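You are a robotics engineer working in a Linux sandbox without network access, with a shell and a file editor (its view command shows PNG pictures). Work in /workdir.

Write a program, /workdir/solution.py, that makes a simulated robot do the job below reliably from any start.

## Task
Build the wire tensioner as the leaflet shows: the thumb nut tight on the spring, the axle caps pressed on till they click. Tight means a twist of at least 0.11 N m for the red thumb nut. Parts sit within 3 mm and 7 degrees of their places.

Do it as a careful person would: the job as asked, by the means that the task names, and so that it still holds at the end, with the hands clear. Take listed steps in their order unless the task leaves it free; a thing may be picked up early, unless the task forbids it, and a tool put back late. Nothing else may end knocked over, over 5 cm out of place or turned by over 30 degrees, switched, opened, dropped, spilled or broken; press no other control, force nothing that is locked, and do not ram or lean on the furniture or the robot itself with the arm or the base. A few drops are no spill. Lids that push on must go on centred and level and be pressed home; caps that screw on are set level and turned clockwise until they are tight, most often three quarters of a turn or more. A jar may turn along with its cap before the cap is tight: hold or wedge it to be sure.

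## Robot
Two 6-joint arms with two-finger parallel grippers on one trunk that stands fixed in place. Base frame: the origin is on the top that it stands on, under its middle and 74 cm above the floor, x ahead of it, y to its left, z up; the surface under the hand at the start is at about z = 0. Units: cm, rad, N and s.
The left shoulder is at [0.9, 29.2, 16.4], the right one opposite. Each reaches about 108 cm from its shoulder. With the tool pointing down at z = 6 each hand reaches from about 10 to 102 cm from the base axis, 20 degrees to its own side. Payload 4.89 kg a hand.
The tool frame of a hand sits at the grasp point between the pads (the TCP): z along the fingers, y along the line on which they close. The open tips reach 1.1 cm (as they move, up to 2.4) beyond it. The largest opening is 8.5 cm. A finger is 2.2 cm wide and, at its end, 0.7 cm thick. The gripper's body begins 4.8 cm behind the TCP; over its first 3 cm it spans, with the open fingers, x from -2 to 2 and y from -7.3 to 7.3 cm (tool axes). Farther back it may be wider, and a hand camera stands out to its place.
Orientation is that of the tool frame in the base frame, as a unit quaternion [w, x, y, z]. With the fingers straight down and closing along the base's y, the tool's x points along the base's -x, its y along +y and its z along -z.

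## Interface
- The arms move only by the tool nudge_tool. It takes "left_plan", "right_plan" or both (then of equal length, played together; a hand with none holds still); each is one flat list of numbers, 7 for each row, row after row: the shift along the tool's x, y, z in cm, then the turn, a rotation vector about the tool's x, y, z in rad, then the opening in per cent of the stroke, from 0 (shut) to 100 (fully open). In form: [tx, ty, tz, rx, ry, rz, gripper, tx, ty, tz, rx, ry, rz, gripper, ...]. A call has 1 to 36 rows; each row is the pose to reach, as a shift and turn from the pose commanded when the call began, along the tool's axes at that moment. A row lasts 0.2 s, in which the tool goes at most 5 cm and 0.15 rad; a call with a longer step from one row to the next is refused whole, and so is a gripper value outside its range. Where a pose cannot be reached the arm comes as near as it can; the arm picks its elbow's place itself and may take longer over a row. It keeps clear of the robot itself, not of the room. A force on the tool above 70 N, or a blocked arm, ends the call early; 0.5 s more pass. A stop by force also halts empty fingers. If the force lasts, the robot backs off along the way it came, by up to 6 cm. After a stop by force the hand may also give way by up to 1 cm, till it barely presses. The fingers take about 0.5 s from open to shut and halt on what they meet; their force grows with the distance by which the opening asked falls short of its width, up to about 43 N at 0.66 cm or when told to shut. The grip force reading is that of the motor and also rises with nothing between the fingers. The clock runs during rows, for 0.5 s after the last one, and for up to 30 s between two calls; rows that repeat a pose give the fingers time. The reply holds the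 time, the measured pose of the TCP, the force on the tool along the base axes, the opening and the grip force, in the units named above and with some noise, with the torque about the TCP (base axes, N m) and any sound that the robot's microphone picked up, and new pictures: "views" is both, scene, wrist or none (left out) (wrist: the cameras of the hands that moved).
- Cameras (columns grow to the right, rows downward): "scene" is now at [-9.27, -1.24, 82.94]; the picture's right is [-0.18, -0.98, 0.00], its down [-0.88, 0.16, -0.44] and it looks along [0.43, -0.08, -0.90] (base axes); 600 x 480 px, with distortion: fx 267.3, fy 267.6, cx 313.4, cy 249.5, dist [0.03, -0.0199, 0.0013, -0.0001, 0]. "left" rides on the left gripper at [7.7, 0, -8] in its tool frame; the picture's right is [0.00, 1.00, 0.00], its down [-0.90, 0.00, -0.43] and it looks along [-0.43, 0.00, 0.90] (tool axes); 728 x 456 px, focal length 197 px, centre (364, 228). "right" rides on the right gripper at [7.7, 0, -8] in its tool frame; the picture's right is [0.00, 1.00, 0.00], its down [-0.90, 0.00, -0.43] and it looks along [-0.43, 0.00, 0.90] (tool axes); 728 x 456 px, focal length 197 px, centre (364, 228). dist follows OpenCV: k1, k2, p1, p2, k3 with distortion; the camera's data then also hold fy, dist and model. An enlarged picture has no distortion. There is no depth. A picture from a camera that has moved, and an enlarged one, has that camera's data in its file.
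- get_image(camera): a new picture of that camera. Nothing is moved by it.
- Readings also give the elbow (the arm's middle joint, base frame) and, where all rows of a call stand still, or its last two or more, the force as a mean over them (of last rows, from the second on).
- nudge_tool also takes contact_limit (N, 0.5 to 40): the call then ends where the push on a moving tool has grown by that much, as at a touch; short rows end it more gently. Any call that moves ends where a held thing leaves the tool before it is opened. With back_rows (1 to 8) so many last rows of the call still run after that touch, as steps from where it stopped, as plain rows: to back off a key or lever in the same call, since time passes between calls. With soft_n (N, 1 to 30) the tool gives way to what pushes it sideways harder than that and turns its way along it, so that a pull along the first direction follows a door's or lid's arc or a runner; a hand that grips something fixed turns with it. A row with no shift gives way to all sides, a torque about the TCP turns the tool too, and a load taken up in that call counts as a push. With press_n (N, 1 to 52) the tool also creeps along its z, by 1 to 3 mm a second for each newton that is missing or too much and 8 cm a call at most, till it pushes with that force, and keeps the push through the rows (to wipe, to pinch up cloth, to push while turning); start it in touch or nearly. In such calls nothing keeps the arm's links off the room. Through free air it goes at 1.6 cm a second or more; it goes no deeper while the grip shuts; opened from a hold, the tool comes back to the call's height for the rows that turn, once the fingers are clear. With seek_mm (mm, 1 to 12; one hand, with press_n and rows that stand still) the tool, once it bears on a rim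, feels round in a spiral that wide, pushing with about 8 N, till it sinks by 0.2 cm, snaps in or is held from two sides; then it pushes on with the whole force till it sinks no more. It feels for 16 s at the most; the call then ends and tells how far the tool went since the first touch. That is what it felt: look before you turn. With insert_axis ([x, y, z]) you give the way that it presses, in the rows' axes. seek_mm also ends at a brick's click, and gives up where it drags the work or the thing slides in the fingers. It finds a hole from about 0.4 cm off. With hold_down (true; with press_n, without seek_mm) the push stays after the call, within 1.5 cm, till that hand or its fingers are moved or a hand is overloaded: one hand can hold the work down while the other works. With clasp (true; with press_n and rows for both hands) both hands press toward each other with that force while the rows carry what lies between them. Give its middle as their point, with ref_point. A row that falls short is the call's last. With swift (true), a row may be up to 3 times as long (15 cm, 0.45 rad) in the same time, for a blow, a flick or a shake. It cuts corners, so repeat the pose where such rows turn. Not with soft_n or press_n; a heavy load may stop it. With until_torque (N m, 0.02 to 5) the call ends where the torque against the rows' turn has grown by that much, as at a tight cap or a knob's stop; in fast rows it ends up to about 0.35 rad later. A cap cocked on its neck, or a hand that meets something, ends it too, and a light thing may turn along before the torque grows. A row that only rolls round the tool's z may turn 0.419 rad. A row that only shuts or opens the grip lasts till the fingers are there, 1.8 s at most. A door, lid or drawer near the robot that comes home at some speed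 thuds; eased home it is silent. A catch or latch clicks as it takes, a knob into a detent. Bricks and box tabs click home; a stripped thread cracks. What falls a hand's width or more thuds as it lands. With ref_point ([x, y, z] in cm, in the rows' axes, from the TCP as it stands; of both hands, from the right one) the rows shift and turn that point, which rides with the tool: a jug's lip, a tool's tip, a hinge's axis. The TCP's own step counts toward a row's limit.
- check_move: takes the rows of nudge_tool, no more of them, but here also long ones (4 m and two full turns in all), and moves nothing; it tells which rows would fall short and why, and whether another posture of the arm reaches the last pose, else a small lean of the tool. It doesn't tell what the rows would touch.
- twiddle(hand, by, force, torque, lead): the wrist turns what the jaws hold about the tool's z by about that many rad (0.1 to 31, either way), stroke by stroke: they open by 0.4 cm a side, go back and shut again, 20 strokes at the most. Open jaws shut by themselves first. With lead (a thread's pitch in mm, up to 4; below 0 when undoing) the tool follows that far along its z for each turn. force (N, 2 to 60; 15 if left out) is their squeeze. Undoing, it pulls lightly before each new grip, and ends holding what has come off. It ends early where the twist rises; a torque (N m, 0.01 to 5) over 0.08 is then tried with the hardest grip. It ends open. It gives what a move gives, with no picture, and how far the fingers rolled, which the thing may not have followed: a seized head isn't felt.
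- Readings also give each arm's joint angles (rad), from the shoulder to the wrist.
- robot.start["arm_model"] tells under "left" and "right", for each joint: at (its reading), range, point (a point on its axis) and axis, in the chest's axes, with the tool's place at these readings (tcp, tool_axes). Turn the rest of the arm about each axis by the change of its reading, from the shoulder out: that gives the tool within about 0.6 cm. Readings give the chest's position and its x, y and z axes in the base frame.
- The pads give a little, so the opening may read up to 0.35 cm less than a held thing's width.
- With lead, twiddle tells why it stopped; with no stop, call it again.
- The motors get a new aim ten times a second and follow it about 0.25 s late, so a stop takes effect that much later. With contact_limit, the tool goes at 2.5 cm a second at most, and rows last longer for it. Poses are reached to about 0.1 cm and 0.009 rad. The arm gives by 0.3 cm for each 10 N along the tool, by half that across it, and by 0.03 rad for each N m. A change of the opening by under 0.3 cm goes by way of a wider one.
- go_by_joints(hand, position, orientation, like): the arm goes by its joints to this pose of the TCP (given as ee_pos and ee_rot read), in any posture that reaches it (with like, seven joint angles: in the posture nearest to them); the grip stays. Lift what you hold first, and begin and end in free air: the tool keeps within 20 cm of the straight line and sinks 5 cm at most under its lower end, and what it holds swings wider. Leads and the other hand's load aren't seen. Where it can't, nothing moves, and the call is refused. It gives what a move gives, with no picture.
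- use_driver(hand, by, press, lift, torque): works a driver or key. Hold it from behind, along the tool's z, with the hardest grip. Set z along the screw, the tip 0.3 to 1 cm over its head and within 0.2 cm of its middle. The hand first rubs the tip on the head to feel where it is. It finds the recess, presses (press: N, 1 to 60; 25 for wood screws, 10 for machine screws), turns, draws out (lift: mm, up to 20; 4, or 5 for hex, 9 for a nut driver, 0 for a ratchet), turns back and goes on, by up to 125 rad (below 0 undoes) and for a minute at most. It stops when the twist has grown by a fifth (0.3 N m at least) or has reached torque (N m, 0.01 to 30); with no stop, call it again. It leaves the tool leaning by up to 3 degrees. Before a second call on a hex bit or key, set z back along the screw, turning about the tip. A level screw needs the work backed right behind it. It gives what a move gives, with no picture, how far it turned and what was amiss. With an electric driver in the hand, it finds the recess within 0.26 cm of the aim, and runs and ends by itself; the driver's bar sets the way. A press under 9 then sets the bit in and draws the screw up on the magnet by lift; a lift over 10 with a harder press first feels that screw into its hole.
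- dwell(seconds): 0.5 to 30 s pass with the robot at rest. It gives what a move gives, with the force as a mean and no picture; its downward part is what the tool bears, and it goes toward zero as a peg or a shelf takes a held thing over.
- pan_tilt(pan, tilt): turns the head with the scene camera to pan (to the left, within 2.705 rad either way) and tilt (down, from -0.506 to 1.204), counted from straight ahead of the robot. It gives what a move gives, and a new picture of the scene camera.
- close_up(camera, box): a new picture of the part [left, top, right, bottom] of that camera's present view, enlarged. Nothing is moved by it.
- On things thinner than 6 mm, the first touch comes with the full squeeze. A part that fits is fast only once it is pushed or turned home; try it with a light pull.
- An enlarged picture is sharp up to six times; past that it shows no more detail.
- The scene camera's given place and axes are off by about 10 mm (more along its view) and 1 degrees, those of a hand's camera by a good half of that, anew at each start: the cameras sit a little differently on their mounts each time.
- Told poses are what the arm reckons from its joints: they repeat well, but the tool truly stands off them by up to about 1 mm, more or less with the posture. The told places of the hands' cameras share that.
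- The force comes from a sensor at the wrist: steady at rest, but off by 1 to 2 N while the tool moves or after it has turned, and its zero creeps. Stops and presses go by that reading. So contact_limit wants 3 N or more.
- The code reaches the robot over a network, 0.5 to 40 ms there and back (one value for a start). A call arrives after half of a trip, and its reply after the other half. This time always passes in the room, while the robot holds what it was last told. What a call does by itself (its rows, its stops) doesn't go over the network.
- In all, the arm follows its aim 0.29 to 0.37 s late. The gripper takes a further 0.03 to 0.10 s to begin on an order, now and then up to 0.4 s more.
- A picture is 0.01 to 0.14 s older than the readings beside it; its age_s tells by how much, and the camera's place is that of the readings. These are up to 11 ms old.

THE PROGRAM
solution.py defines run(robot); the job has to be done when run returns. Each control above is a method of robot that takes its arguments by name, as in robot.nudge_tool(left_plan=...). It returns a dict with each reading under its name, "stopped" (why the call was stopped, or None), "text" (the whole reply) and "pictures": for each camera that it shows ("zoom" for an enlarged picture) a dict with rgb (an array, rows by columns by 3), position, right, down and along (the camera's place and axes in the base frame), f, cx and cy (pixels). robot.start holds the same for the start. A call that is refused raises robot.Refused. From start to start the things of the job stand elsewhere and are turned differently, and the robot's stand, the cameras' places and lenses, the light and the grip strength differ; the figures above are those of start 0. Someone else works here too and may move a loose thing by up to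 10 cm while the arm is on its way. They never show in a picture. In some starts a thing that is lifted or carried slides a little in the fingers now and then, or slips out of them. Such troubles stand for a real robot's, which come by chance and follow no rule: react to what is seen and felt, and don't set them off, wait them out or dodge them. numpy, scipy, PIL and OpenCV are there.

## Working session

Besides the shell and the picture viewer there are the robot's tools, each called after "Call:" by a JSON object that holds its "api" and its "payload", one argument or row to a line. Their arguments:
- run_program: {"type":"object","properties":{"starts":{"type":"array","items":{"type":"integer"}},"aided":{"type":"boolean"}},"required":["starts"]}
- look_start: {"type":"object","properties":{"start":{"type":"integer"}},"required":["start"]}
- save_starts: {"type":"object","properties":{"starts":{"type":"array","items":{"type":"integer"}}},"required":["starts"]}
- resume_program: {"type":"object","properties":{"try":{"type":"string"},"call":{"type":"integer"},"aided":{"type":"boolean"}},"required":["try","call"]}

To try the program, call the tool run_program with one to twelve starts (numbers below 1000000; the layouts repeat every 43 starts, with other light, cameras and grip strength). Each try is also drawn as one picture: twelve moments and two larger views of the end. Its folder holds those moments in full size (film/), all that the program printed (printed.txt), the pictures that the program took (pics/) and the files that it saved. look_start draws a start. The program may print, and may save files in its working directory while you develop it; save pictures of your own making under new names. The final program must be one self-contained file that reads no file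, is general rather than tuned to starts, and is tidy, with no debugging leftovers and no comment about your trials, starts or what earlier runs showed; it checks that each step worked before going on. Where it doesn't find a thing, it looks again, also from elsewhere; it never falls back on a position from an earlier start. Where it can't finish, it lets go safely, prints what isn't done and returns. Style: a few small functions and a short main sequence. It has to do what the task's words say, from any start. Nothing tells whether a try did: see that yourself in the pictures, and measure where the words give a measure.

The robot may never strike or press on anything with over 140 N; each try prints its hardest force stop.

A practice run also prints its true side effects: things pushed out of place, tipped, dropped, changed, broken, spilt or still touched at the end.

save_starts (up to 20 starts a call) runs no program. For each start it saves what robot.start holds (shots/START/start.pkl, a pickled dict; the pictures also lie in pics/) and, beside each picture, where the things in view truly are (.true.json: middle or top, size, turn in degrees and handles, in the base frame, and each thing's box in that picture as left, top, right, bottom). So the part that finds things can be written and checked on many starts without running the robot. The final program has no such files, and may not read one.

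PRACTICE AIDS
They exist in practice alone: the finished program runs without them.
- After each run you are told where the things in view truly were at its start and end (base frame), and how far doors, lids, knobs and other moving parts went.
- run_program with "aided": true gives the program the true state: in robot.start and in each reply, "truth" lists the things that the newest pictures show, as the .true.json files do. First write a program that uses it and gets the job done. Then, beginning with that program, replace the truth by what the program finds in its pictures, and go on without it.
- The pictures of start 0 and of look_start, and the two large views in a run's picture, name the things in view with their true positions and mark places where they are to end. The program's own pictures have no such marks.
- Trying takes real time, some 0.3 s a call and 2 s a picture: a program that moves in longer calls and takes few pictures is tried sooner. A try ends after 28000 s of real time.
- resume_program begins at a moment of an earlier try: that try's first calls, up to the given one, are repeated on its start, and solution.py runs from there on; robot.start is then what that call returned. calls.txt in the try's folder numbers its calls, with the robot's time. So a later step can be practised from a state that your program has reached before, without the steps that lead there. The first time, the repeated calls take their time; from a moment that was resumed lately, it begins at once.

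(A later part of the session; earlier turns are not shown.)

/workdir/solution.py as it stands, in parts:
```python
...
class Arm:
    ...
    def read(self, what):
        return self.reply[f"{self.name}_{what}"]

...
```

Call:
{"api": "run_program", "payload": {
  "starts": [36,37,38,39,40,41,42]
}}

```text
start 36: the program ran to its end; ended at 782 s after 421 calls; force stops 0; side effects: none; picture: runs/035_start36/film.png
truly, at the start (base frame, cm): felt pad middle [9.3, 14.3, 0.5], turned 143.0 degrees; felt pad middle [28.5, 46.9, 0.5], turned 14.0 degrees; pressure disc middle [17.7, 25.4, 1.4], turned -156.0 degrees; brake spring middle [12.4, 7.4, 0.9], turned 114.0 degrees; large wire pulley middle [13.7, -16.1, 1.4], turned -11.0 degrees; small wire pulley middle [32.4, -5.7, 0.6], turned 55.0 degrees; wire guide middle [16.2, -8.1, 2.6], turned -26.0 degrees; red thumb nut middle [19.0, 40.4, 1.2], turned -71.0 degrees; axle cap middle [34.2, 6.2, 0.8], turned 22.0 degrees; axle cap middle [32.5, 9.6, 0.8], turned 163.0 degrees; tensioner leaflet middle [48.9, 9.6, 13.3], turned -94.0 degrees; grease tin middle [61.0, -41.0, 3.0], turned -78.0 degrees; varnish tin middle [59.0, 62.0, 6.0], turned -78.0 degrees; brake board middle [22.6, 29.5, 0.8], turned -92.0 degrees; pulley board middle [19.2, -11.4, 1.1], turned -88.0 degrees
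truly, at the end (base frame, cm): felt pad middle [23.4, 12.0, 2.6], turned 126.0 degrees; felt pad middle [23.4, 12.0, 3.5], turned -56.0 degrees; pressure disc middle [23.5, 12.1, 4.6], turned -171.0 degrees; brake spring middle [23.6, 12.0, 6.1], turned 97.0 degrees; large wire pulley middle [20.2, 6.8, 3.0], turned 20.0 degrees; small wire pulley middle [24.2, 3.4, 3.0], turned 21.0 degrees; wire guide middle [19.7, 15.7, 3.4], turned -90.0 degrees; red thumb nut middle [23.4, 12.0, 7.6], turned -124.0 degrees; axle cap middle [20.2, 6.8, 4.5], turned 10.0 degrees; axle cap middle [24.2, 3.4, 4.5], turned 146.0 degrees; tensioner leaflet middle [48.9, 9.6, 13.3], turned -94.0 degrees; tensioner plate middle [22.0, 9.0, 4.1], turned -90.0 degrees; pulley board middle [19.2, -11.4, 1.1], turned -88.0 degrees
the wire tensioner is built

start 37: the program ran to its end; ended at 939 s after 518 calls; force stops 0; side effects: none; picture: runs/035_start37/film.png
truly, at the start (base frame, cm): felt pad middle [31.7, 36.2, 0.5], turned 169.0 degrees; felt pad middle [24.3, 30.9, 0.5], turned 155.0 degrees; pressure disc middle [18.2, 18.9, 1.3], turned 121.0 degrees; large wire pulley middle [11.0, -29.7, 0.6], turned 127.0 degrees; small wire pulley middle [37.3, -18.9, 0.6], turned -51.0 degrees; wire guide middle [23.7, -41.6, 1.8], turned -137.0 degrees; red thumb nut middle [11.7, -11.7, 0.7], turned 43.0 degrees; axle cap middle [42.0, -30.3, 0.8], turned 126.0 degrees; axle cap middle [19.5, -37.1, 1.6], turned -90.0 degrees; tensioner leaflet middle [53.8, -3.3, 13.3], turned -94.0 degrees; tensioner plate middle [27.0, -6.0, 4.1], turned -90.0 degrees; brake board middle [27.0, 15.5, 0.8], turned -90.0 degrees; pulley board middle [27.0, -27.5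, 1.1], turned -90.0 degrees
truly, at the end (base frame, cm): felt pad middle [28.5, -3.0, 2.6], turned 121.0 degrees; felt pad middle [28.5, -2.8, 3.5], turned 123.0 degrees; pressure disc middle [28.5, -2.9, 4.6], turned 97.0 degrees; brake spring middle [28.5, -2.9, 6.1], turned 108.0 degrees; large wire pulley middle [25.3, -8.1, 3.0], turned 131.0 degrees; small wire pulley middle [29.3, -11.5, 3.0], turned -96.0 degrees; wire guide middle [24.6, 0.6, 3.4], turned -90.0 degrees; red thumb nut middle [28.4, -2.9, 7.6], turned 6.0 degrees; axle cap middle [25.3, -8.1, 4.5], turned 123.0 degrees; axle cap middle [29.3, -11.5, 4.5], turned -77.0 degrees; tensioner plate middle [27.1, -5.9, 4.1], turned -90.0 degrees; tensioner leaflet middle [53.8, -3.3, 13.3], turned -94.0 degrees; brake board middle [27.0, 15.5, 0.8], turned -90.0 degrees; pulley board middle [27.0, -27.5, 1.1], turned -90.0 degrees
setback: the felt pad has been moved
setback: the right arm did not get there: stopped in row 8 (right hand): the held thing left the tool; the commanded pose is now the measured one
the wire tensioner is built

start 38: the program ran to its end; ended at 776 s after 456 calls; force stops 0; side effects: none; picture: runs/035_start38/film.png
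truly, at the start (base frame, cm): felt pad middle [39.0, 5.2, 0.5], turned -91.0 degrees; felt pad middle [48.4, 25.2, 0.5], turned -72.0 degrees; pressure disc middle [10.9, 25.2, 0.6], turned -76.0 degrees; large wire pulley middle [32.7, -32.3, 1.4], turned -18.0 degrees; small wire pulley middle [16.8, -1.7, 0.6], turned 70.0 degrees; wire guide middle [12.5, -20.1, 1.8], turned 173.0 degrees; red thumb nut middle [34.8, 35.0, 0.7], turned 172.0 degrees; axle cap middle [37.7, -8.8, 0.8], turned -125.0 degrees; axle cap middle [27.1, -24.8, 1.6], turned -21.0 degrees; tensioner leaflet middle [52.8, 0.1, 13.3], turned -90.0 degrees; grease tin middle [66.0, -51.0, 3.0], turned -78.0 degrees; flux tin middle [59.0, -59.0, 1.8], turned -78.0 degrees; brake board middle [27.0, 20.5, 0.8], turned -90.0 degrees; tensioner plate middle [27.0, -1.0, 4.1], turned -90.0 degrees; varnish tin middle [64.0, 52.0, 6.0], turned -78.0 degrees
truly, at the end (base frame, cm): felt pad middle [28.4, 1.9, 3.5], turned -96.0 degrees; felt pad middle [28.3, 2.0, 2.6], turned -80.0 degrees; pressure disc middle [28.4, 2.0, 4.6], turned -108.0 degrees; brake spring middle [28.4, 1.9, 6.1], turned 59.0 degrees; large wire pulley middle [25.2, -3.3, 3.0], turned 59.0 degrees; small wire pulley middle [29.2, -6.6, 3.0], turned 40.0 degrees; wire guide middle [24.6, 5.5, 3.4], turned -90.0 degrees; red thumb nut middle [28.4, 1.9, 7.6], turned 142.0 degrees; axle cap middle [25.2, -3.3, 4.5], turned -111.0 degrees; axle cap middle [29.2, -6.7, 4.5], turned 9.0 degrees; tensioner plate middle [27.0, -1.1, 4.1], turned -90.0 degrees; tensioner leaflet middle [52.8, 0.1, 13.3], turned -90.0 degrees; brake board middle [27.0, 20.5, 0.8], turned -90.0 degrees; pulley board middle [27.4, -23.5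, 1.1], turned -104.0 degrees
setback: the spring has been moved
the wire tensioner is built

start 39: the program ran to its end; ended at 705 s after 385 calls; force stops 0; side effects: none; picture: runs/035_start39/film.png
truly, at the start (base frame, cm): felt pad middle [30.9, 35.5, 0.5], turned -21.0 degrees; felt pad middle [23.0, 20.1, 1.3], turned -147.0 degrees; brake spring middle [32.3, 19.1, 1.7], turned -47.0 degrees; large wire pulley middle [18.5, -31.6, 1.3], turned -17.0 degrees; small wire pulley middle [37.8, -34.0, 0.6], turned 79.0 degrees; wire guide middle [20.6, -20.8, 2.6], turned -8.0 degrees; red thumb nut middle [17.7, 20.0, 1.1], turned 28.0 degrees; axle cap middle [14.7, 6.7, 0.8], turned -5.0 degrees; axle cap middle [36.6, -13.0, 0.8], turned -150.0 degrees; tensioner leaflet middle [49.1, -3.0, 13.3], turned -91.0 degrees; varnish tin middle [64.0, 52.0, 6.0], turned -78.0 degrees; tensioner plate middle [27.0, -1.0, 4.1], turned -90.0 degrees; pulley board middle [25.1, -21.1, 1.1], turned -89.0 degrees
truly, at the end (base frame, cm): felt pad middle [28.4, 2.0, 3.5], turned -37.0 degrees; felt pad middle [28.4, 2.1, 2.6], turned -147.0 degrees; pressure disc middle [28.4, 2.1, 4.6], turned -169.0 degrees; brake spring middle [28.4, 2.1, 6.1], turned -57.0 degrees; large wire pulley middle [25.1, -3.2, 3.0], turned 11.0 degrees; small wire pulley middle [29.2, -6.5, 3.0], turned -1.0 degrees; wire guide middle [24.6, 5.6, 3.4], turned 90.0 degrees; red thumb nut middle [28.4, 2.1, 7.6], turned -27.0 degrees; axle cap middle [25.2, -3.2, 4.5], turned -5.0 degrees; axle cap middle [29.2, -6.5, 4.5], turned -157.0 degrees; tensioner leaflet middle [49.1, -3.0, 13.3], turned -91.0 degrees; tensioner plate middle [27.0, -0.9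, 4.1], turned -90.0 degrees; pulley board middle [25.1, -21.1, 1.1], turned -89.0 degrees; brake board middle [27.0, 20.5, 0.8], turned -90.0 degrees
the wire tensioner is built

start 40: the program ran to its end; ended at 698 s after 394 calls; force stops 0; side effects: none; picture: runs/035_start40/film.png
truly, at the start (base frame, cm): felt pad middle [6.0, 17.0, 0.5], turned -69.0 degrees; pressure disc middle [35.6, 32.1, 1.4], turned -81.0 degrees; brake spring middle [37.3, 7.1, 0.9], turned 100.0 degrees; large wire pulley middle [15.2, 11.4, 0.6], turned -11.0 degrees; small wire pulley middle [27.3, -15.8, 1.4], turned -70.0 degrees; wire guide middle [14.7, -1.7, 1.8], turned -13.0 degrees; red thumb nut middle [25.3, 25.0, 1.5], turned 33.0 degrees; tensioner leaflet middle [50.1, 7.5, 13.3], turned -89.0 degrees; varnish tin middle [64.0, 62.0, 6.0], turned -78.0 degrees; brake board middle [27.4, 31.3, 0.8], turned -88.0 degrees; pulley board middle [27.0, -12.5, 1.1], turned -90.0 degrees
truly, at the end (base frame, cm): felt pad middle [28.4, 12.1, 2.6], turned -98.0 degrees; felt pad middle [28.4, 12.1, 3.5], turned 147.0 degrees; pressure disc middle [28.4, 12.1, 4.6], turned -83.0 degrees; brake spring middle [28.3, 12.1, 6.1], turned 104.0 degrees; large wire pulley middle [25.2, 6.9, 3.0], turned -15.0 degrees; small wire pulley middle [29.2, 3.5, 3.0], turned -52.0 degrees; wire guide middle [24.5, 15.7, 3.4], turned -90.0 degrees; red thumb nut middle [28.4, 12.1, 7.6], turned -9.0 degrees; axle cap middle [25.2, 6.9, 4.5], turned -56.0 degrees; axle cap middle [29.3, 3.5, 4.5], turned 102.0 degrees; tensioner leaflet middle [50.1, 7.5, 13.3], turned -89.0 degrees; pulley board middle [27.0, -12.5, 1.1], turned -90.0 degrees; tensioner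 plate middle [27.0, 9.1, 4.1], turned -89.0 degrees
the wire tensioner is built

start 41: the program ran to its end; ended at 854 s after 499 calls; force stops 0; side effects: none; picture: runs/035_start41/film.png
truly, at the start (base frame, cm): felt pad middle [16.4, 35.5, 0.5], turned -105.0 degrees; felt pad middle [25.6, 26.9, 1.3], turned 174.0 degrees; pressure disc middle [6.1, 21.5, 0.6], turned -50.0 degrees; brake spring middle [36.0, 33.0, 0.9], turned -56.0 degrees; large wire pulley middle [3.3, -19.5, 0.6], turned -129.0 degrees; small wire pulley middle [9.0, -29.4, 0.6], turned -173.0 degrees; wire guide middle [30.2, 2.8, 1.8], turned -137.0 degrees; red thumb nut middle [11.2, 4.0, 0.7], turned -23.0 degrees; axle cap middle [41.7, -24.8, 0.8], turned 163.0 degrees; tensioner leaflet middle [47.0, 0.8, 13.3], turned -83.0 degrees; varnish tin middle [59.0, 52.0, 6.0], turned -78.0 degrees; tensioner plate middle [22.0, -1.0, 4.1], turned -90.0 degrees; brake board middle [22.8, 19.4, 0.8], turned -92.0 degrees; pulley board middle [24.0, -21.2, 1.1], turned -95.0 degrees
truly, at the end (base frame, cm): felt pad middle [23.2, 2.0, 3.5], turned -135.0 degrees; felt pad middle [23.2, 2.0, 2.6], turned 173.0 degrees; pressure disc middle [23.1, 2.0, 4.6], turned -76.0 degrees; brake spring middle [23.0, 2.0, 6.1], turned -124.0 degrees; large wire pulley middle [20.1, -3.3, 3.0], turned -72.0 degrees; small wire pulley middle [24.2, -6.6, 3.0], turned -131.0 degrees; wire guide middle [19.2, 5.5, 3.4], turned -88.0 degrees; red thumb nut middle [23.1, 2.0, 7.6], turned -38.0 degrees; axle cap middle [24.2, -6.5, 4.5], turned -101.0 degrees; axle cap middle [20.1, -3.3, 4.5], turned 152.0 degrees; tensioner leaflet middle [47.0, 0.8, 13.3],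 turned -83.0 degrees; tensioner plate middle [21.8, -1.0, 4.1], turned -88.0 degrees; pulley board middle [24.0, -21.2, 1.1], turned -95.0 degrees; brake board middle [22.8, 19.4, 0.8], turned -92.0 degrees
the wire tensioner is built

start 42: the program ran to its end; ended at 896 s after 489 calls; force stops 0; side effects: none; picture: runs/035_start42/film.png
truly, at the start (base frame, cm): felt pad middle [15.1, 18.9, 1.3], turned 93.0 degrees; felt pad middle [6.7, 8.7, 0.5], turned -153.0 degrees; pressure disc middle [6.0, -11.5, 0.6], turned 168.0 degrees; brake spring middle [17.3, 34.9, 0.9], turned -172.0 degrees; large wire pulley middle [25.5, -38.7, 0.6], turned -86.0 degrees; small wire pulley middle [22.3, -14.3, 1.4], turned 41.0 degrees; wire guide middle [7.0, -4.0, 1.8], turned 179.0 degrees; red thumb nut middle [32.5, 13.7, 1.3], turned -168.0 degrees; axle cap middle [28.0, -30.2, 1.6], turned 62.0 degrees; axle cap middle [-3.3, -6.3, 0.8], turned -113.0 degrees; tensioner leaflet middle [47.9, 0.1, 13.3], turned -95.0 degrees; pulley board middle [23.5, -23.4, 1.1], turned -97.0 degrees; flux tin middle [54.0, -59.0, 1.8], turned -78.0 degrees; tensioner plate middle [22.0, -1.0, 4.1], turned -90.0 degrees; grease tin middle [61.0, -51.0, 3.0], turned -78.0 degrees; brake board middle [23.3, 20.9, 0.8], turned -89.0 degrees
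truly, at the end (base frame, cm): felt pad middle [23.4, 2.1, 2.6], turned 79.0 degrees; felt pad middle [23.4, 2.1, 3.5], turned -105.0 degrees; pressure disc middle [23.4, 2.3, 4.6], turned 153.0 degrees; brake spring middle [23.4, 2.2, 6.1], turned 168.0 degrees; large wire pulley middle [20.3, -3.1, 3.0], turned -138.0 degrees; small wire pulley middle [24.3, -6.4, 3.0], turned 110.0 degrees; wire guide middle [19.5, 5.7, 3.4], turned -89.0 degrees; red thumb nut middle [23.4, 2.2, 7.6], turned 177.0 degrees; axle cap middle [20.3, -3.1, 4.5], turned 73.0 degrees; axle cap middle [24.3, -6.4, 4.5], turned -148.0 degrees; tensioner leaflet middle [47.9, 0.1, 13.3], turned -95.0 degrees; tensioner plate middle [22.0, -0.8, 4.1], turned -89.0 degrees; brake board middle [23.3, 20.9, 0.8], turned -89.0 degrees; pulley board middle [23.5, -23.4, 1.1], turned -97.0 degrees
the wire tensioner is built
```

```bash
cd /workdir; sort -n /tmp/mem.txt | tail -3 | cut -c1-150; awk '{print $NF}' /tmp/mem.txt | sort -n | head -2; ls runs/035_start36/pics | tail -4; cat > dev/ends.py <<'EOF'
import sys,glob,cv2,numpy as np
ims=[]
for d in sorted(glob.glob('/workdir/runs/%s*'%sys.argv[1])):
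    P=sorted(glob.glob(d+'/pics/*.png')+glob.glob(d+'/pics/*.jpg'))
    im=cv2.resize(cv2.imread(P[-2]),(400,250),interpolation=cv2.INTER_AREA); cv2.putText(im,d.split('start')[-1],(4,18),0,0.6,(0,0,255),2); ims.append(im)
while len(ims)%4: ims.append(0*ims[0])
cv2.imwrite('/tmp/o.png',np.vstack([np.hstack(ims[k:k+4]) for k in range(0,len(ims),4)]))
EOF
python3 dev/ends.py 035
```

```text
0 90 90 90 90 21 17 14 14 14 14 4 4 4 4 3 3 3 3 3 | avail 3414
0 90 90 90 90 21 17 14 14 14 14 4 4 4 4 3 3 3 3 3 | avail 3414
0 90 90 90 90 21 17 14 14 14 14 4 4 4 4 3 3 3 3 3 | avail 3414
1814
1971
460_zoom.json
460_zoom.png
461_zoom.json
461_zoom.png
```

View /tmp/o.png

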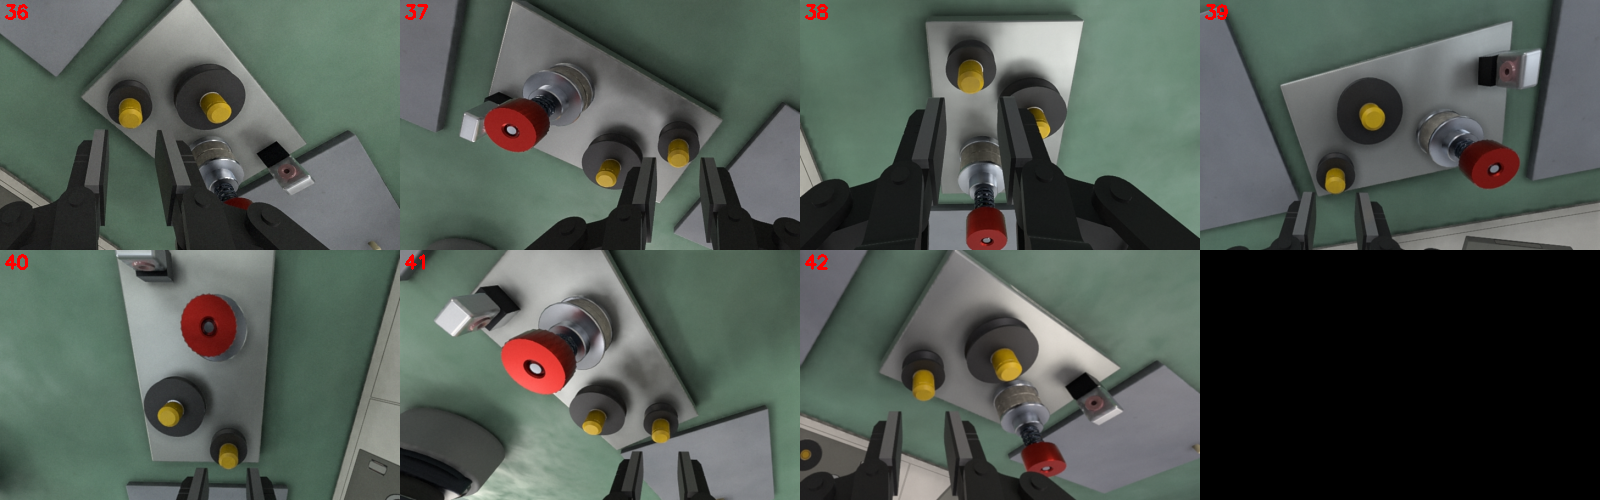

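Call:
{"api": "run_program", "payload": {
  "starts": [1001,1002,1003,1004,1005,1006,1007,1008]
}}

```text
start 1001: the program ran to its end; ended at 807 s after 424 calls; force stops 0; side effects: none; picture: runs/036_start1001/film.png
truly, at the start (base frame, cm): felt pad middle [21.7, 37.5, 0.5], turned -163.0 degrees; felt pad middle [17.0, 0.6, 0.5], turned -85.0 degrees; pressure disc middle [15.6, 22.1, 0.6], turned -176.0 degrees; brake spring middle [35.1, 0.9, 0.9], turned -42.0 degrees; large wire pulley middle [41.2, -28.9, 0.6], turned -75.0 degrees; small wire pulley middle [9.7, -14.1, 0.6], turned 71.0 degrees; wire guide middle [30.9, -14.9, 2.6], turned -33.0 degrees; red thumb nut middle [46.2, 25.2, 0.7], turned -159.0 degrees; axle cap middle [34.0, -29.6, 1.6], turned 177.0 degrees; axle cap middle [32.5, -24.9, 1.6], turned 56.0 degrees; tensioner leaflet middle [51.6, -1.1, 13.3], turned -80.0 degrees; varnish tin middle [64.0, 52.0, 6.0], turned -78.0 degrees; grease tin middle [66.0, -51.0, 3.0], turned -78.0 degrees; pulley board middle [27.0, -22.5, 1.1], turned -90.0 degrees
truly, at the end (base frame, cm): felt pad middle [28.3, 1.9, 3.5], turned 173.0 degrees; felt pad middle [28.3, 1.9, 2.6], turned -88.0 degrees; pressure disc middle [28.3, 1.9, 4.6], turned 160.0 degrees; brake spring middle [28.3, 2.0, 6.1], turned -38.0 degrees; large wire pulley middle [25.2, -3.3, 3.0], turned -65.0 degrees; small wire pulley middle [29.3, -6.6, 3.0], turned -8.0 degrees; wire guide middle [24.5, 5.5, 3.4], turned -89.0 degrees; red thumb nut middle [28.3, 2.0, 7.6], turned 143.0 degrees; axle cap middle [29.3, -6.6, 4.5], turned -169.0 degrees; axle cap middle [25.2, -3.3, 4.5], turned 65.0 degrees; tensioner plate middle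 [27.0, -1.1, 4.1], turned -89.0 degrees; tensioner leaflet middle [51.6, -1.1, 13.3], turned -80.0 degrees; pulley board middle [27.0, -22.5, 1.1], turned -90.0 degrees; brake board middle [27.0, 20.5, 0.8], turned -90.0 degrees
the wire tensioner is built

start 1002: the program ran to its end; ended at 924 s after 487 calls; force stops 0; side effects: none; picture: runs/036_start1002/film.png
truly, at the start (base frame, cm): felt pad middle [38.4, 28.3, 0.5], turned -158.0 degrees; felt pad middle [20.9, 14.4, 1.3], turned 44.0 degrees; brake spring middle [12.4, 6.7, 1.7], turned 111.0 degrees; large wire pulley middle [31.8, -40.1, 0.6], turned -110.0 degrees; small wire pulley middle [20.7, -26.9, 1.4], turned 131.0 degrees; wire guide middle [31.7, -1.6, 1.8], turned -35.0 degrees; red thumb nut middle [11.5, -9.2, 0.7], turned -18.0 degrees; axle cap middle [28.4, -34.0, 1.6], turned 77.0 degrees; tensioner leaflet middle [46.0, -6.1, 13.3], turned -86.0 degrees; pulley board middle [22.0, -27.5, 1.1], turned -90.0 degrees; grease tin middle [61.0, -56.0, 3.0], turned -78.0 degrees; varnish tin middle [59.0, 47.0, 6.0], turned -78.0 degrees; tensioner plate middle [22.0, -6.0, 4.1], turned -90.0 degrees; flux tin middle [54.0, -64.0, 1.8], turned -78.0 degrees
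truly, at the end (base frame, cm): felt pad middle [23.3, -3.1, 2.6], turned 160.0 degrees; felt pad middle [23.4, -3.1, 3.5], turned 35.0 degrees; pressure disc middle [23.4, -3.2, 4.6], turned 132.0 degrees; brake spring middle [23.4, -3.2, 6.1], turned 91.0 degrees; large wire pulley middle [20.1, -8.3, 3.0], turned -82.0 degrees; small wire pulley middle [24.1, -11.7, 3.0], turned 145.0 degrees; wire guide middle [19.5, 0.5, 3.4], turned -90.0 degrees; red thumb nut middle [23.3, -3.1, 7.6], turned -55.0 degrees; axle cap middle [20.1, -8.3, 4.5], turned 87.0 degrees; axle cap middle [24.1, -11.7, 4.5], turned 50.0 degrees; tensioner leaflet middle [46.0, -6.1, 13.3], turned -86.0 degrees; tensioner plate middle [21.9, -6.1, 4.1], turned -90.0 degrees; brake board middle [20.2, 14.2, 0.8], turned -92.0 degrees; pulley board middle [22.0, -27.5, 1.1], turned -90.0 degrees
setback: the thumb nut has been moved
setback: the fingers did not shut on the axle cap as they should
the wire tensioner is built

start 1003: the program ran to its end; ended at 893 s after 487 calls; force stops 0; side effects: none; picture: runs/036_start1003/film.png
truly, at the start (base frame, cm): felt pad middle [23.1, 25.0, 1.3], turned 122.0 degrees; felt pad middle [42.8, 41.0, 0.5], turned -160.0 degrees; pressure disc middle [5.1, 29.0, 0.6], turned 128.0 degrees; brake spring middle [12.0, 15.5, 0.9], turned -23.0 degrees; large wire pulley middle [31.4, -17.1, 1.4], turned -45.0 degrees; small wire pulley middle [24.7, -2.5, 1.4], turned 100.0 degrees; wire guide middle [38.8, -9.8, 1.8], turned 159.0 degrees; red thumb nut middle [23.7, 46.7, 0.7], turned -8.0 degrees; axle cap middle [18.6, 9.9, 0.8], turned -172.0 degrees; tensioner leaflet middle [53.2, 9.9, 13.3], turned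 -90.0 degrees; varnish tin middle [64.0, 62.0, 6.0], turned -78.0 degrees; tensioner plate middle [27.0, 9.0, 4.1], turned -90.0 degrees
truly, at the end (base frame, cm): felt pad middle [28.5, 12.0, 2.6], turned 114.0 degrees; felt pad middle [28.5, 11.9, 3.5], turned -136.0 degrees; pressure disc middle [28.5, 11.9, 4.6], turned 105.0 degrees; brake spring middle [28.4, 11.9, 6.1], turned -55.0 degrees; large wire pulley middle [25.2, 6.8, 3.0], turned -5.0 degrees; small wire pulley middle [29.2, 3.3, 3.0], turned 96.0 degrees; wire guide middle [24.7, 15.6, 3.4], turned -91.0 degrees; red thumb nut middle [28.5, 12.0, 7.6], turned -41.0 degrees; axle cap middle [29.2, 3.4, 4.5], turned -172.0 degrees; axle cap middle [25.2, 6.8, 4.5], turned -130.0 degrees; pulley board middle [26.4, -12.3, 1.1], turned -88.0 degrees; tensioner plate middle [27.1, 9.0, 4.1], turned -90.0 degrees; tensioner leaflet middle [53.2, 9.9, 13.3], turned -90.0 degrees
setback: the right arm did not get there: stopped in row 8 (right hand): the held thing left the tool; the commanded pose is now the measured one
the wire tensioner is built

start 1004: the program ran to its end; ended at 853 s after 469 calls; force stops 0; side effects: none; picture: runs/036_start1004/film.png
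truly, at the start (base frame, cm): felt pad middle [21.8, 35.9, 1.1], turned -141.0 degrees; felt pad middle [13.1, 7.7, 0.5], turned -164.0 degrees; pressure disc middle [9.2, 23.1, 0.6], turned 171.0 degrees; brake spring middle [43.8, 32.6, 0.9], turned -140.0 degrees; large wire pulley middle [16.0, -24.6, 1.1], turned -31.0 degrees; small wire pulley middle [16.1, 1.9, 0.6], turned -68.0 degrees; red thumb nut middle [15.5, 33.9, 0.7], turned 35.0 degrees; axle cap middle [31.2, -25.1, 1.6], turned 105.0 degrees; axle cap middle [34.6, -24.5, 1.6], turned 64.0 degrees; grease tin middle [66.0, -46.0, 3.0], turned -78.0 degrees; tensioner leaflet middle [51.7, 1.6, 13.3], turned -95.0 degrees; flux tin middle [59.0, -54.0, 1.8], turned -78.0 degrees; pulley board middle [24.8, -17.2, 1.1], turned -79.0 degrees; brake board middle [27.0, 25.5, 0.8], turned -90.0 degrees; tensioner plate middle [27.0, 4.0, 4.1], turned -90.0 degrees
truly, at the end (base frame, cm): felt pad middle [28.3, 6.9, 3.5], turned -153.0 degrees; felt pad middle [28.3, 6.9, 2.6], turned 178.0 degrees; pressure disc middle [28.3, 6.9, 4.6], turned 140.0 degrees; brake spring middle [28.4, 7.0, 6.1], turned -176.0 degrees; large wire pulley middle [25.1, 1.7, 3.0], turned -24.0 degrees; small wire pulley middle [29.2, -1.7, 3.0], turned -50.0 degrees; wire guide middle [24.5, 10.5, 3.4], turned -90.0 degrees; red thumb nut middle [28.3, 6.9, 7.6], turned -10.0 degrees; axle cap middle [25.1, 1.7, 4.5], turned 115.0 degrees; axle cap middle [29.1, -1.7, 4.5], turned 70.0 degrees; tensioner plate middle [26.9, 3.9, 4.1], turned -90.0 degrees; tensioner leaflet middle [51.7, 1.6, 13.3], turned -95.0 degrees; pulley board middle [24.8, -17.2, 1.1], turned -79.0 degrees
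setback: the felt pad has been moved
setback: the pressure disc is not held as it should be
the wire tensioner is built

start 1005: the program ran to its end; ended at 754 s after 423 calls; force stops 0; side effects: none; picture: runs/036_start1005/film.png
truly, at the start (base frame, cm): felt pad middle [10.8, 17.0, 0.5], turned 39.0 degrees; felt pad middle [9.4, 24.3, 0.5], turned -92.0 degrees; pressure disc middle [22.5, 44.1, 0.6], turned 80.0 degrees; large wire pulley middle [10.8, 4.0, 0.6], turned 81.0 degrees; small wire pulley middle [19.6, -9.7, 1.2], turned -80.0 degrees; wire guide middle [16.2, -26.1, 1.8], turned 49.0 degrees; red thumb nut middle [19.2, 19.8, 1.2], turned 29.0 degrees; axle cap middle [30.0, -12.8, 1.6], turned 58.0 degrees; axle cap middle [10.4, 10.4, 0.8], turned 15.0 degrees; tensioner leaflet middle [51.0, 9.0, 13.3], turned -86.0 degrees; pulley board middle [28.6, -12.7, 1.1], turned -93.0 degrees; tensioner plate middle [27.0, 9.0, 4.1], turned -90.0 degrees; brake board middle [27.0, 30.5, 0.8], turned -90.0 degrees; varnish tin middle [64.0, 62.0, 6.0], turned -78.0 degrees
truly, at the end (base frame, cm): felt pad middle [28.4, 12.0, 3.5], turned 21.0 degrees; felt pad middle [28.3, 12.0, 2.6], turned -119.0 degrees; pressure disc middle [28.4, 12.1, 4.6], turned 70.0 degrees; brake spring middle [28.3, 12.0, 6.1], turned -94.0 degrees; large wire pulley middle [25.2, 6.8, 3.0], turned -4.0 degrees; small wire pulley middle [29.2, 3.4, 3.0], turned -93.0 degrees; wire guide middle [24.6, 15.6, 3.4], turned 90.0 degrees; red thumb nut middle [28.4, 12.0, 7.6], turned 2.0 degrees; axle cap middle [29.2, 3.4, 4.5], turned 72.0 degrees; axle cap middle [25.2, 6.8, 4.5], turned -9.0 degrees; tensioner plate middle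 [27.0, 9.0, 4.1], turned -90.0 degrees; tensioner leaflet middle [51.0, 9.0, 13.3], turned -86.0 degrees; pulley board middle [28.6, -12.7, 1.1], turned -93.0 degrees; brake board middle [27.0, 30.5, 0.8], turned -90.0 degrees
setback: the right arm did not get there: stopped in row 10 (right hand): the held thing left the tool; the commanded pose is now the measured one
the wire tensioner is built

start 1006: the program ran to its end; ended at 770 s after 414 calls; force stops 0; side effects: none; picture: runs/036_start1006/film.png
truly, at the start (base frame, cm): felt pad middle [25.0, 25.1, 1.3], turned -93.0 degrees; felt pad middle [44.0, 41.5, 0.5], turned 31.0 degrees; pressure disc middle [19.5, 20.2, 1.3], turned 109.0 degrees; brake spring middle [38.8, 10.3, 0.9], turned 127.0 degrees; large wire pulley middle [34.4, -9.9, 1.3], turned 144.0 degrees; small wire pulley middle [32.0, -22.6, 1.2], turned 136.0 degrees; wire guide middle [25.2, -25.8, 1.8], turned 7.0 degrees; red thumb nut middle [17.6, 3.8, 0.7], turned -105.0 degrees; axle cap middle [9.2, 6.1, 0.8], turned 77.0 degrees; axle cap middle [21.7, -4.3, 1.6], turned 96.0 degrees; tensioner leaflet middle [53.6, 7.0, 13.3], turned -94.0 degrees; grease tin middle [66.0, -41.0, 3.0], turned -78.0 degrees; varnish tin middle [64.0, 62.0, 6.0], turned -78.0 degrees; flux tin middle [59.0, -49.0, 1.8], turned -78.0 degrees
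truly, at the end (base frame, cm): felt pad middle [28.4, 12.1, 2.6], turned -104.0 degrees; felt pad middle [28.4, 12.1, 3.5], turned -19.0 degrees; pressure disc middle [28.4, 12.0, 4.6], turned 103.0 degrees; brake spring middle [28.3, 12.2, 6.1], turned 143.0 degrees; large wire pulley middle [25.2, 6.8, 3.0], turned -167.0 degrees; small wire pulley middle [29.2, 3.4, 3.0], turned -168.0 degrees; wire guide middle [24.6, 15.6, 3.4], turned 90.0 degrees; red thumb nut middle [28.4, 12.0, 7.6], turned -136.0 degrees; axle cap middle [25.2, 6.8, 4.5], turned 60.0 degrees; axle cap middle [29.2, 3.4, 4.5], turned 105.0 degrees; tensioner plate middle [27.0, 9.0, 4.1], turned -90.0 degrees; tensioner leaflet middle [53.6, 7.0, 13.3], turned -94.0 degrees; pulley board middle [25.5, -11.8, 1.1], turned -92.0 degrees; brake board middle [27.0, 30.5, 0.8], turned -90.0 degrees
the wire tensioner is built

start 1007: the program ran to its end; ended at 722 s after 408 calls; force stops 0; side effects: none; picture: runs/036_start1007/film.png
truly, at the start (base frame, cm): felt pad middle [41.4, 23.4, 0.5], turned 9.0 degrees; felt pad middle [9.0, 7.3, 0.5], turned 90.0 degrees; pressure disc middle [23.0, 32.8, 0.6], turned -6.0 degrees; brake spring middle [46.2, 19.1, 0.9], turned -10.0 degrees; large wire pulley middle [25.4, -20.8, 1.4], turned -36.0 degrees; small wire pulley middle [9.8, -10.8, 0.6], turned 54.0 degrees; wire guide middle [35.1, -9.5, 1.8], turned -43.0 degrees; red thumb nut middle [10.9, -2.9, 0.7], turned -44.0 degrees; axle cap middle [26.3, -43.3, 0.8], turned 24.0 degrees; axle cap middle [36.4, -32.5, 0.8], turned -124.0 degrees; tensioner leaflet middle [51.6, -6.6, 13.3], turned -97.0 degrees; varnish tin middle [64.0, 47.0, 6.0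], turned -78.0 degrees; pulley board middle [24.7, -29.5, 1.1], turned -90.0 degrees; brake board middle [27.5, 14.1, 0.8], turned -86.0 degrees; tensioner plate middle [27.0, -6.0, 4.1], turned -90.0 degrees
truly, at the end (base frame, cm): felt pad middle [28.5, -3.0, 3.5], turned 5.0 degrees; felt pad middle [28.4, -3.0, 2.6], turned 75.0 degrees; pressure disc middle [28.4, -3.0, 4.6], turned -27.0 degrees; brake spring middle [28.3, -2.9, 6.1], turned -19.0 degrees; large wire pulley middle [25.2, -8.2, 3.0], turned 24.0 degrees; small wire pulley middle [29.2, -11.6, 3.0], turned 24.0 degrees; wire guide middle [24.6, 0.6, 3.4], turned -90.0 degrees; red thumb nut middle [28.4, -3.0, 7.6], turned -90.0 degrees; axle cap middle [29.2, -11.6, 4.5], turned 43.0 degrees; axle cap middle [25.2, -8.2, 4.5], turned -82.0 degrees; tensioner plate middle [27.0, -6.0, 4.1], turned -90.0 degrees; tensioner leaflet middle [51.6, -6.6, 13.3], turned -97.0 degrees; brake board middle [27.5, 14.1, 0.8], turned -86.0 degrees; pulley board middle [24.7, -29.5, 1.1], turned -90.0 degrees
the wire tensioner is built

start 1008: the program ran to its end; ended at 855 s after 463 calls; force stops 0; side effects: none; picture: runs/036_start1008/film.png
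truly, at the start (base frame, cm): felt pad middle [12.7, 6.1, 0.5], turned -40.0 degrees; felt pad middle [26.6, 25.0, 1.3], turned -13.0 degrees; pressure disc middle [25.9, 18.3, 1.4], turned -169.0 degrees; brake spring middle [9.8, 30.8, 0.9], turned 80.0 degrees; large wire pulley middle [13.9, -8.2, 0.6], turned 139.0 degrees; small wire pulley middle [32.5, -19.7, 1.4], turned 137.0 degrees; wire guide middle [27.8, -20.6, 2.6], turned 93.0 degrees; red thumb nut middle [12.3, 22.4, 0.7], turned 86.0 degrees; axle cap middle [21.4, -25.0, 1.6], turned 61.0 degrees; axle cap middle [25.4, -32.5, 0.7], turned -174.0 degrees; tensioner leaflet middle [51.8, -2.1, 13.3], turned -97.0 degrees; grease tin middle [66.0, -51.0, 3.0], turned -78.0 degrees; flux tin middle [59.0, -59.0, 1.8], turned -78.0 degrees; tensioner plate middle [27.0, -1.0, 4.1], turned -90.0 degrees; pulley board middle [28.4, -21.7, 1.1], turned -93.0 degrees; brake board middle [27.0, 20.5, 0.8], turned -90.0 degrees
truly, at the end (base frame, cm): felt pad middle [28.4, 2.0, 3.5], turned -59.0 degrees; felt pad middle [28.4, 1.9, 2.6], turned -34.0 degrees; pressure disc middle [28.4, 1.9, 4.6], turned 179.0 degrees; brake spring middle [28.5, 2.0, 6.1], turned 43.0 degrees; large wire pulley middle [25.1, -3.2, 3.0], turned 120.0 degrees; small wire pulley middle [29.0, -6.7, 3.0], turned -179.0 degrees; wire guide middle [24.7, 5.6, 3.4], turned 89.0 degrees; red thumb nut middle [28.4, 1.9, 7.6], turned 25.0 degrees; axle cap middle [25.1, -3.2, 4.5], turned 73.0 degrees; axle cap middle [29.0, -6.7, 4.5], turned -15.0 degrees; tensioner plate middle [26.9, -1.1, 4.1], turned -91.0 degrees; tensioner leaflet middle [51.8, -2.1, 13.3], turned -97.0 degrees; pulley board middle [28.4,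 -21.7, 1.1], turned -93.0 degrees; brake board middle [27.0, 20.5, 0.8], turned -90.0 degrees
the wire tensioner is built
```

```bash
cd /workdir; cat src/*.py | cmp - solution.py && cmp solution.py runs/036_start1001/solution.py && echo same; python3 dev/ends.py 036; grep -l -i warn runs/03[56]*/printed.txt; cat runs/036_start1002/printed.txt
```

```text
same
setback: the thumb nut has been moved
setback: the fingers did not shut on the axle cap as they should
the wire tensioner is built
```

View /tmp/o.png

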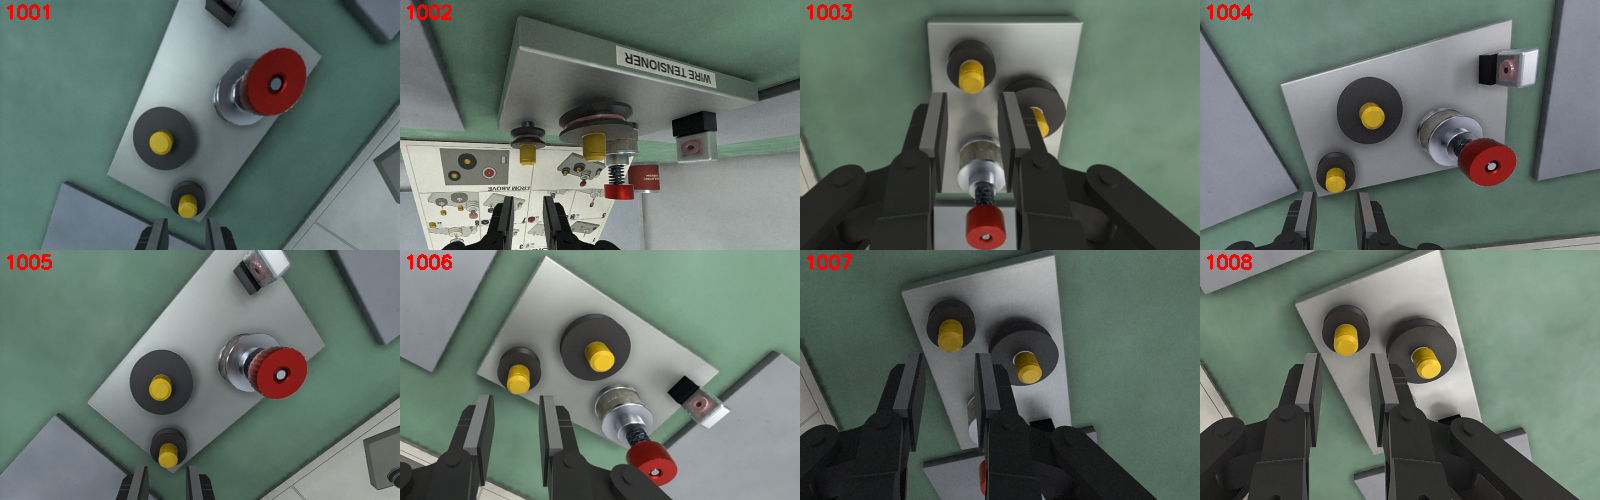

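```bash
cd /workdir && cat src/*.py | diff - solution.py | head -20; wc solution.py; diff -r src src_035 && echo same; python3 -c "import ast;ast.parse(open('solution.py').read());print('ok')"; grep -n "open(\|truth\|pickle\|imwrite" solution.py | head; ls
```

```text
 1742 10496 82803 solution.py
same
ok
dev
mk.sh
pics
runs
shots
solution.py
src
src_021
src_035
start0
```

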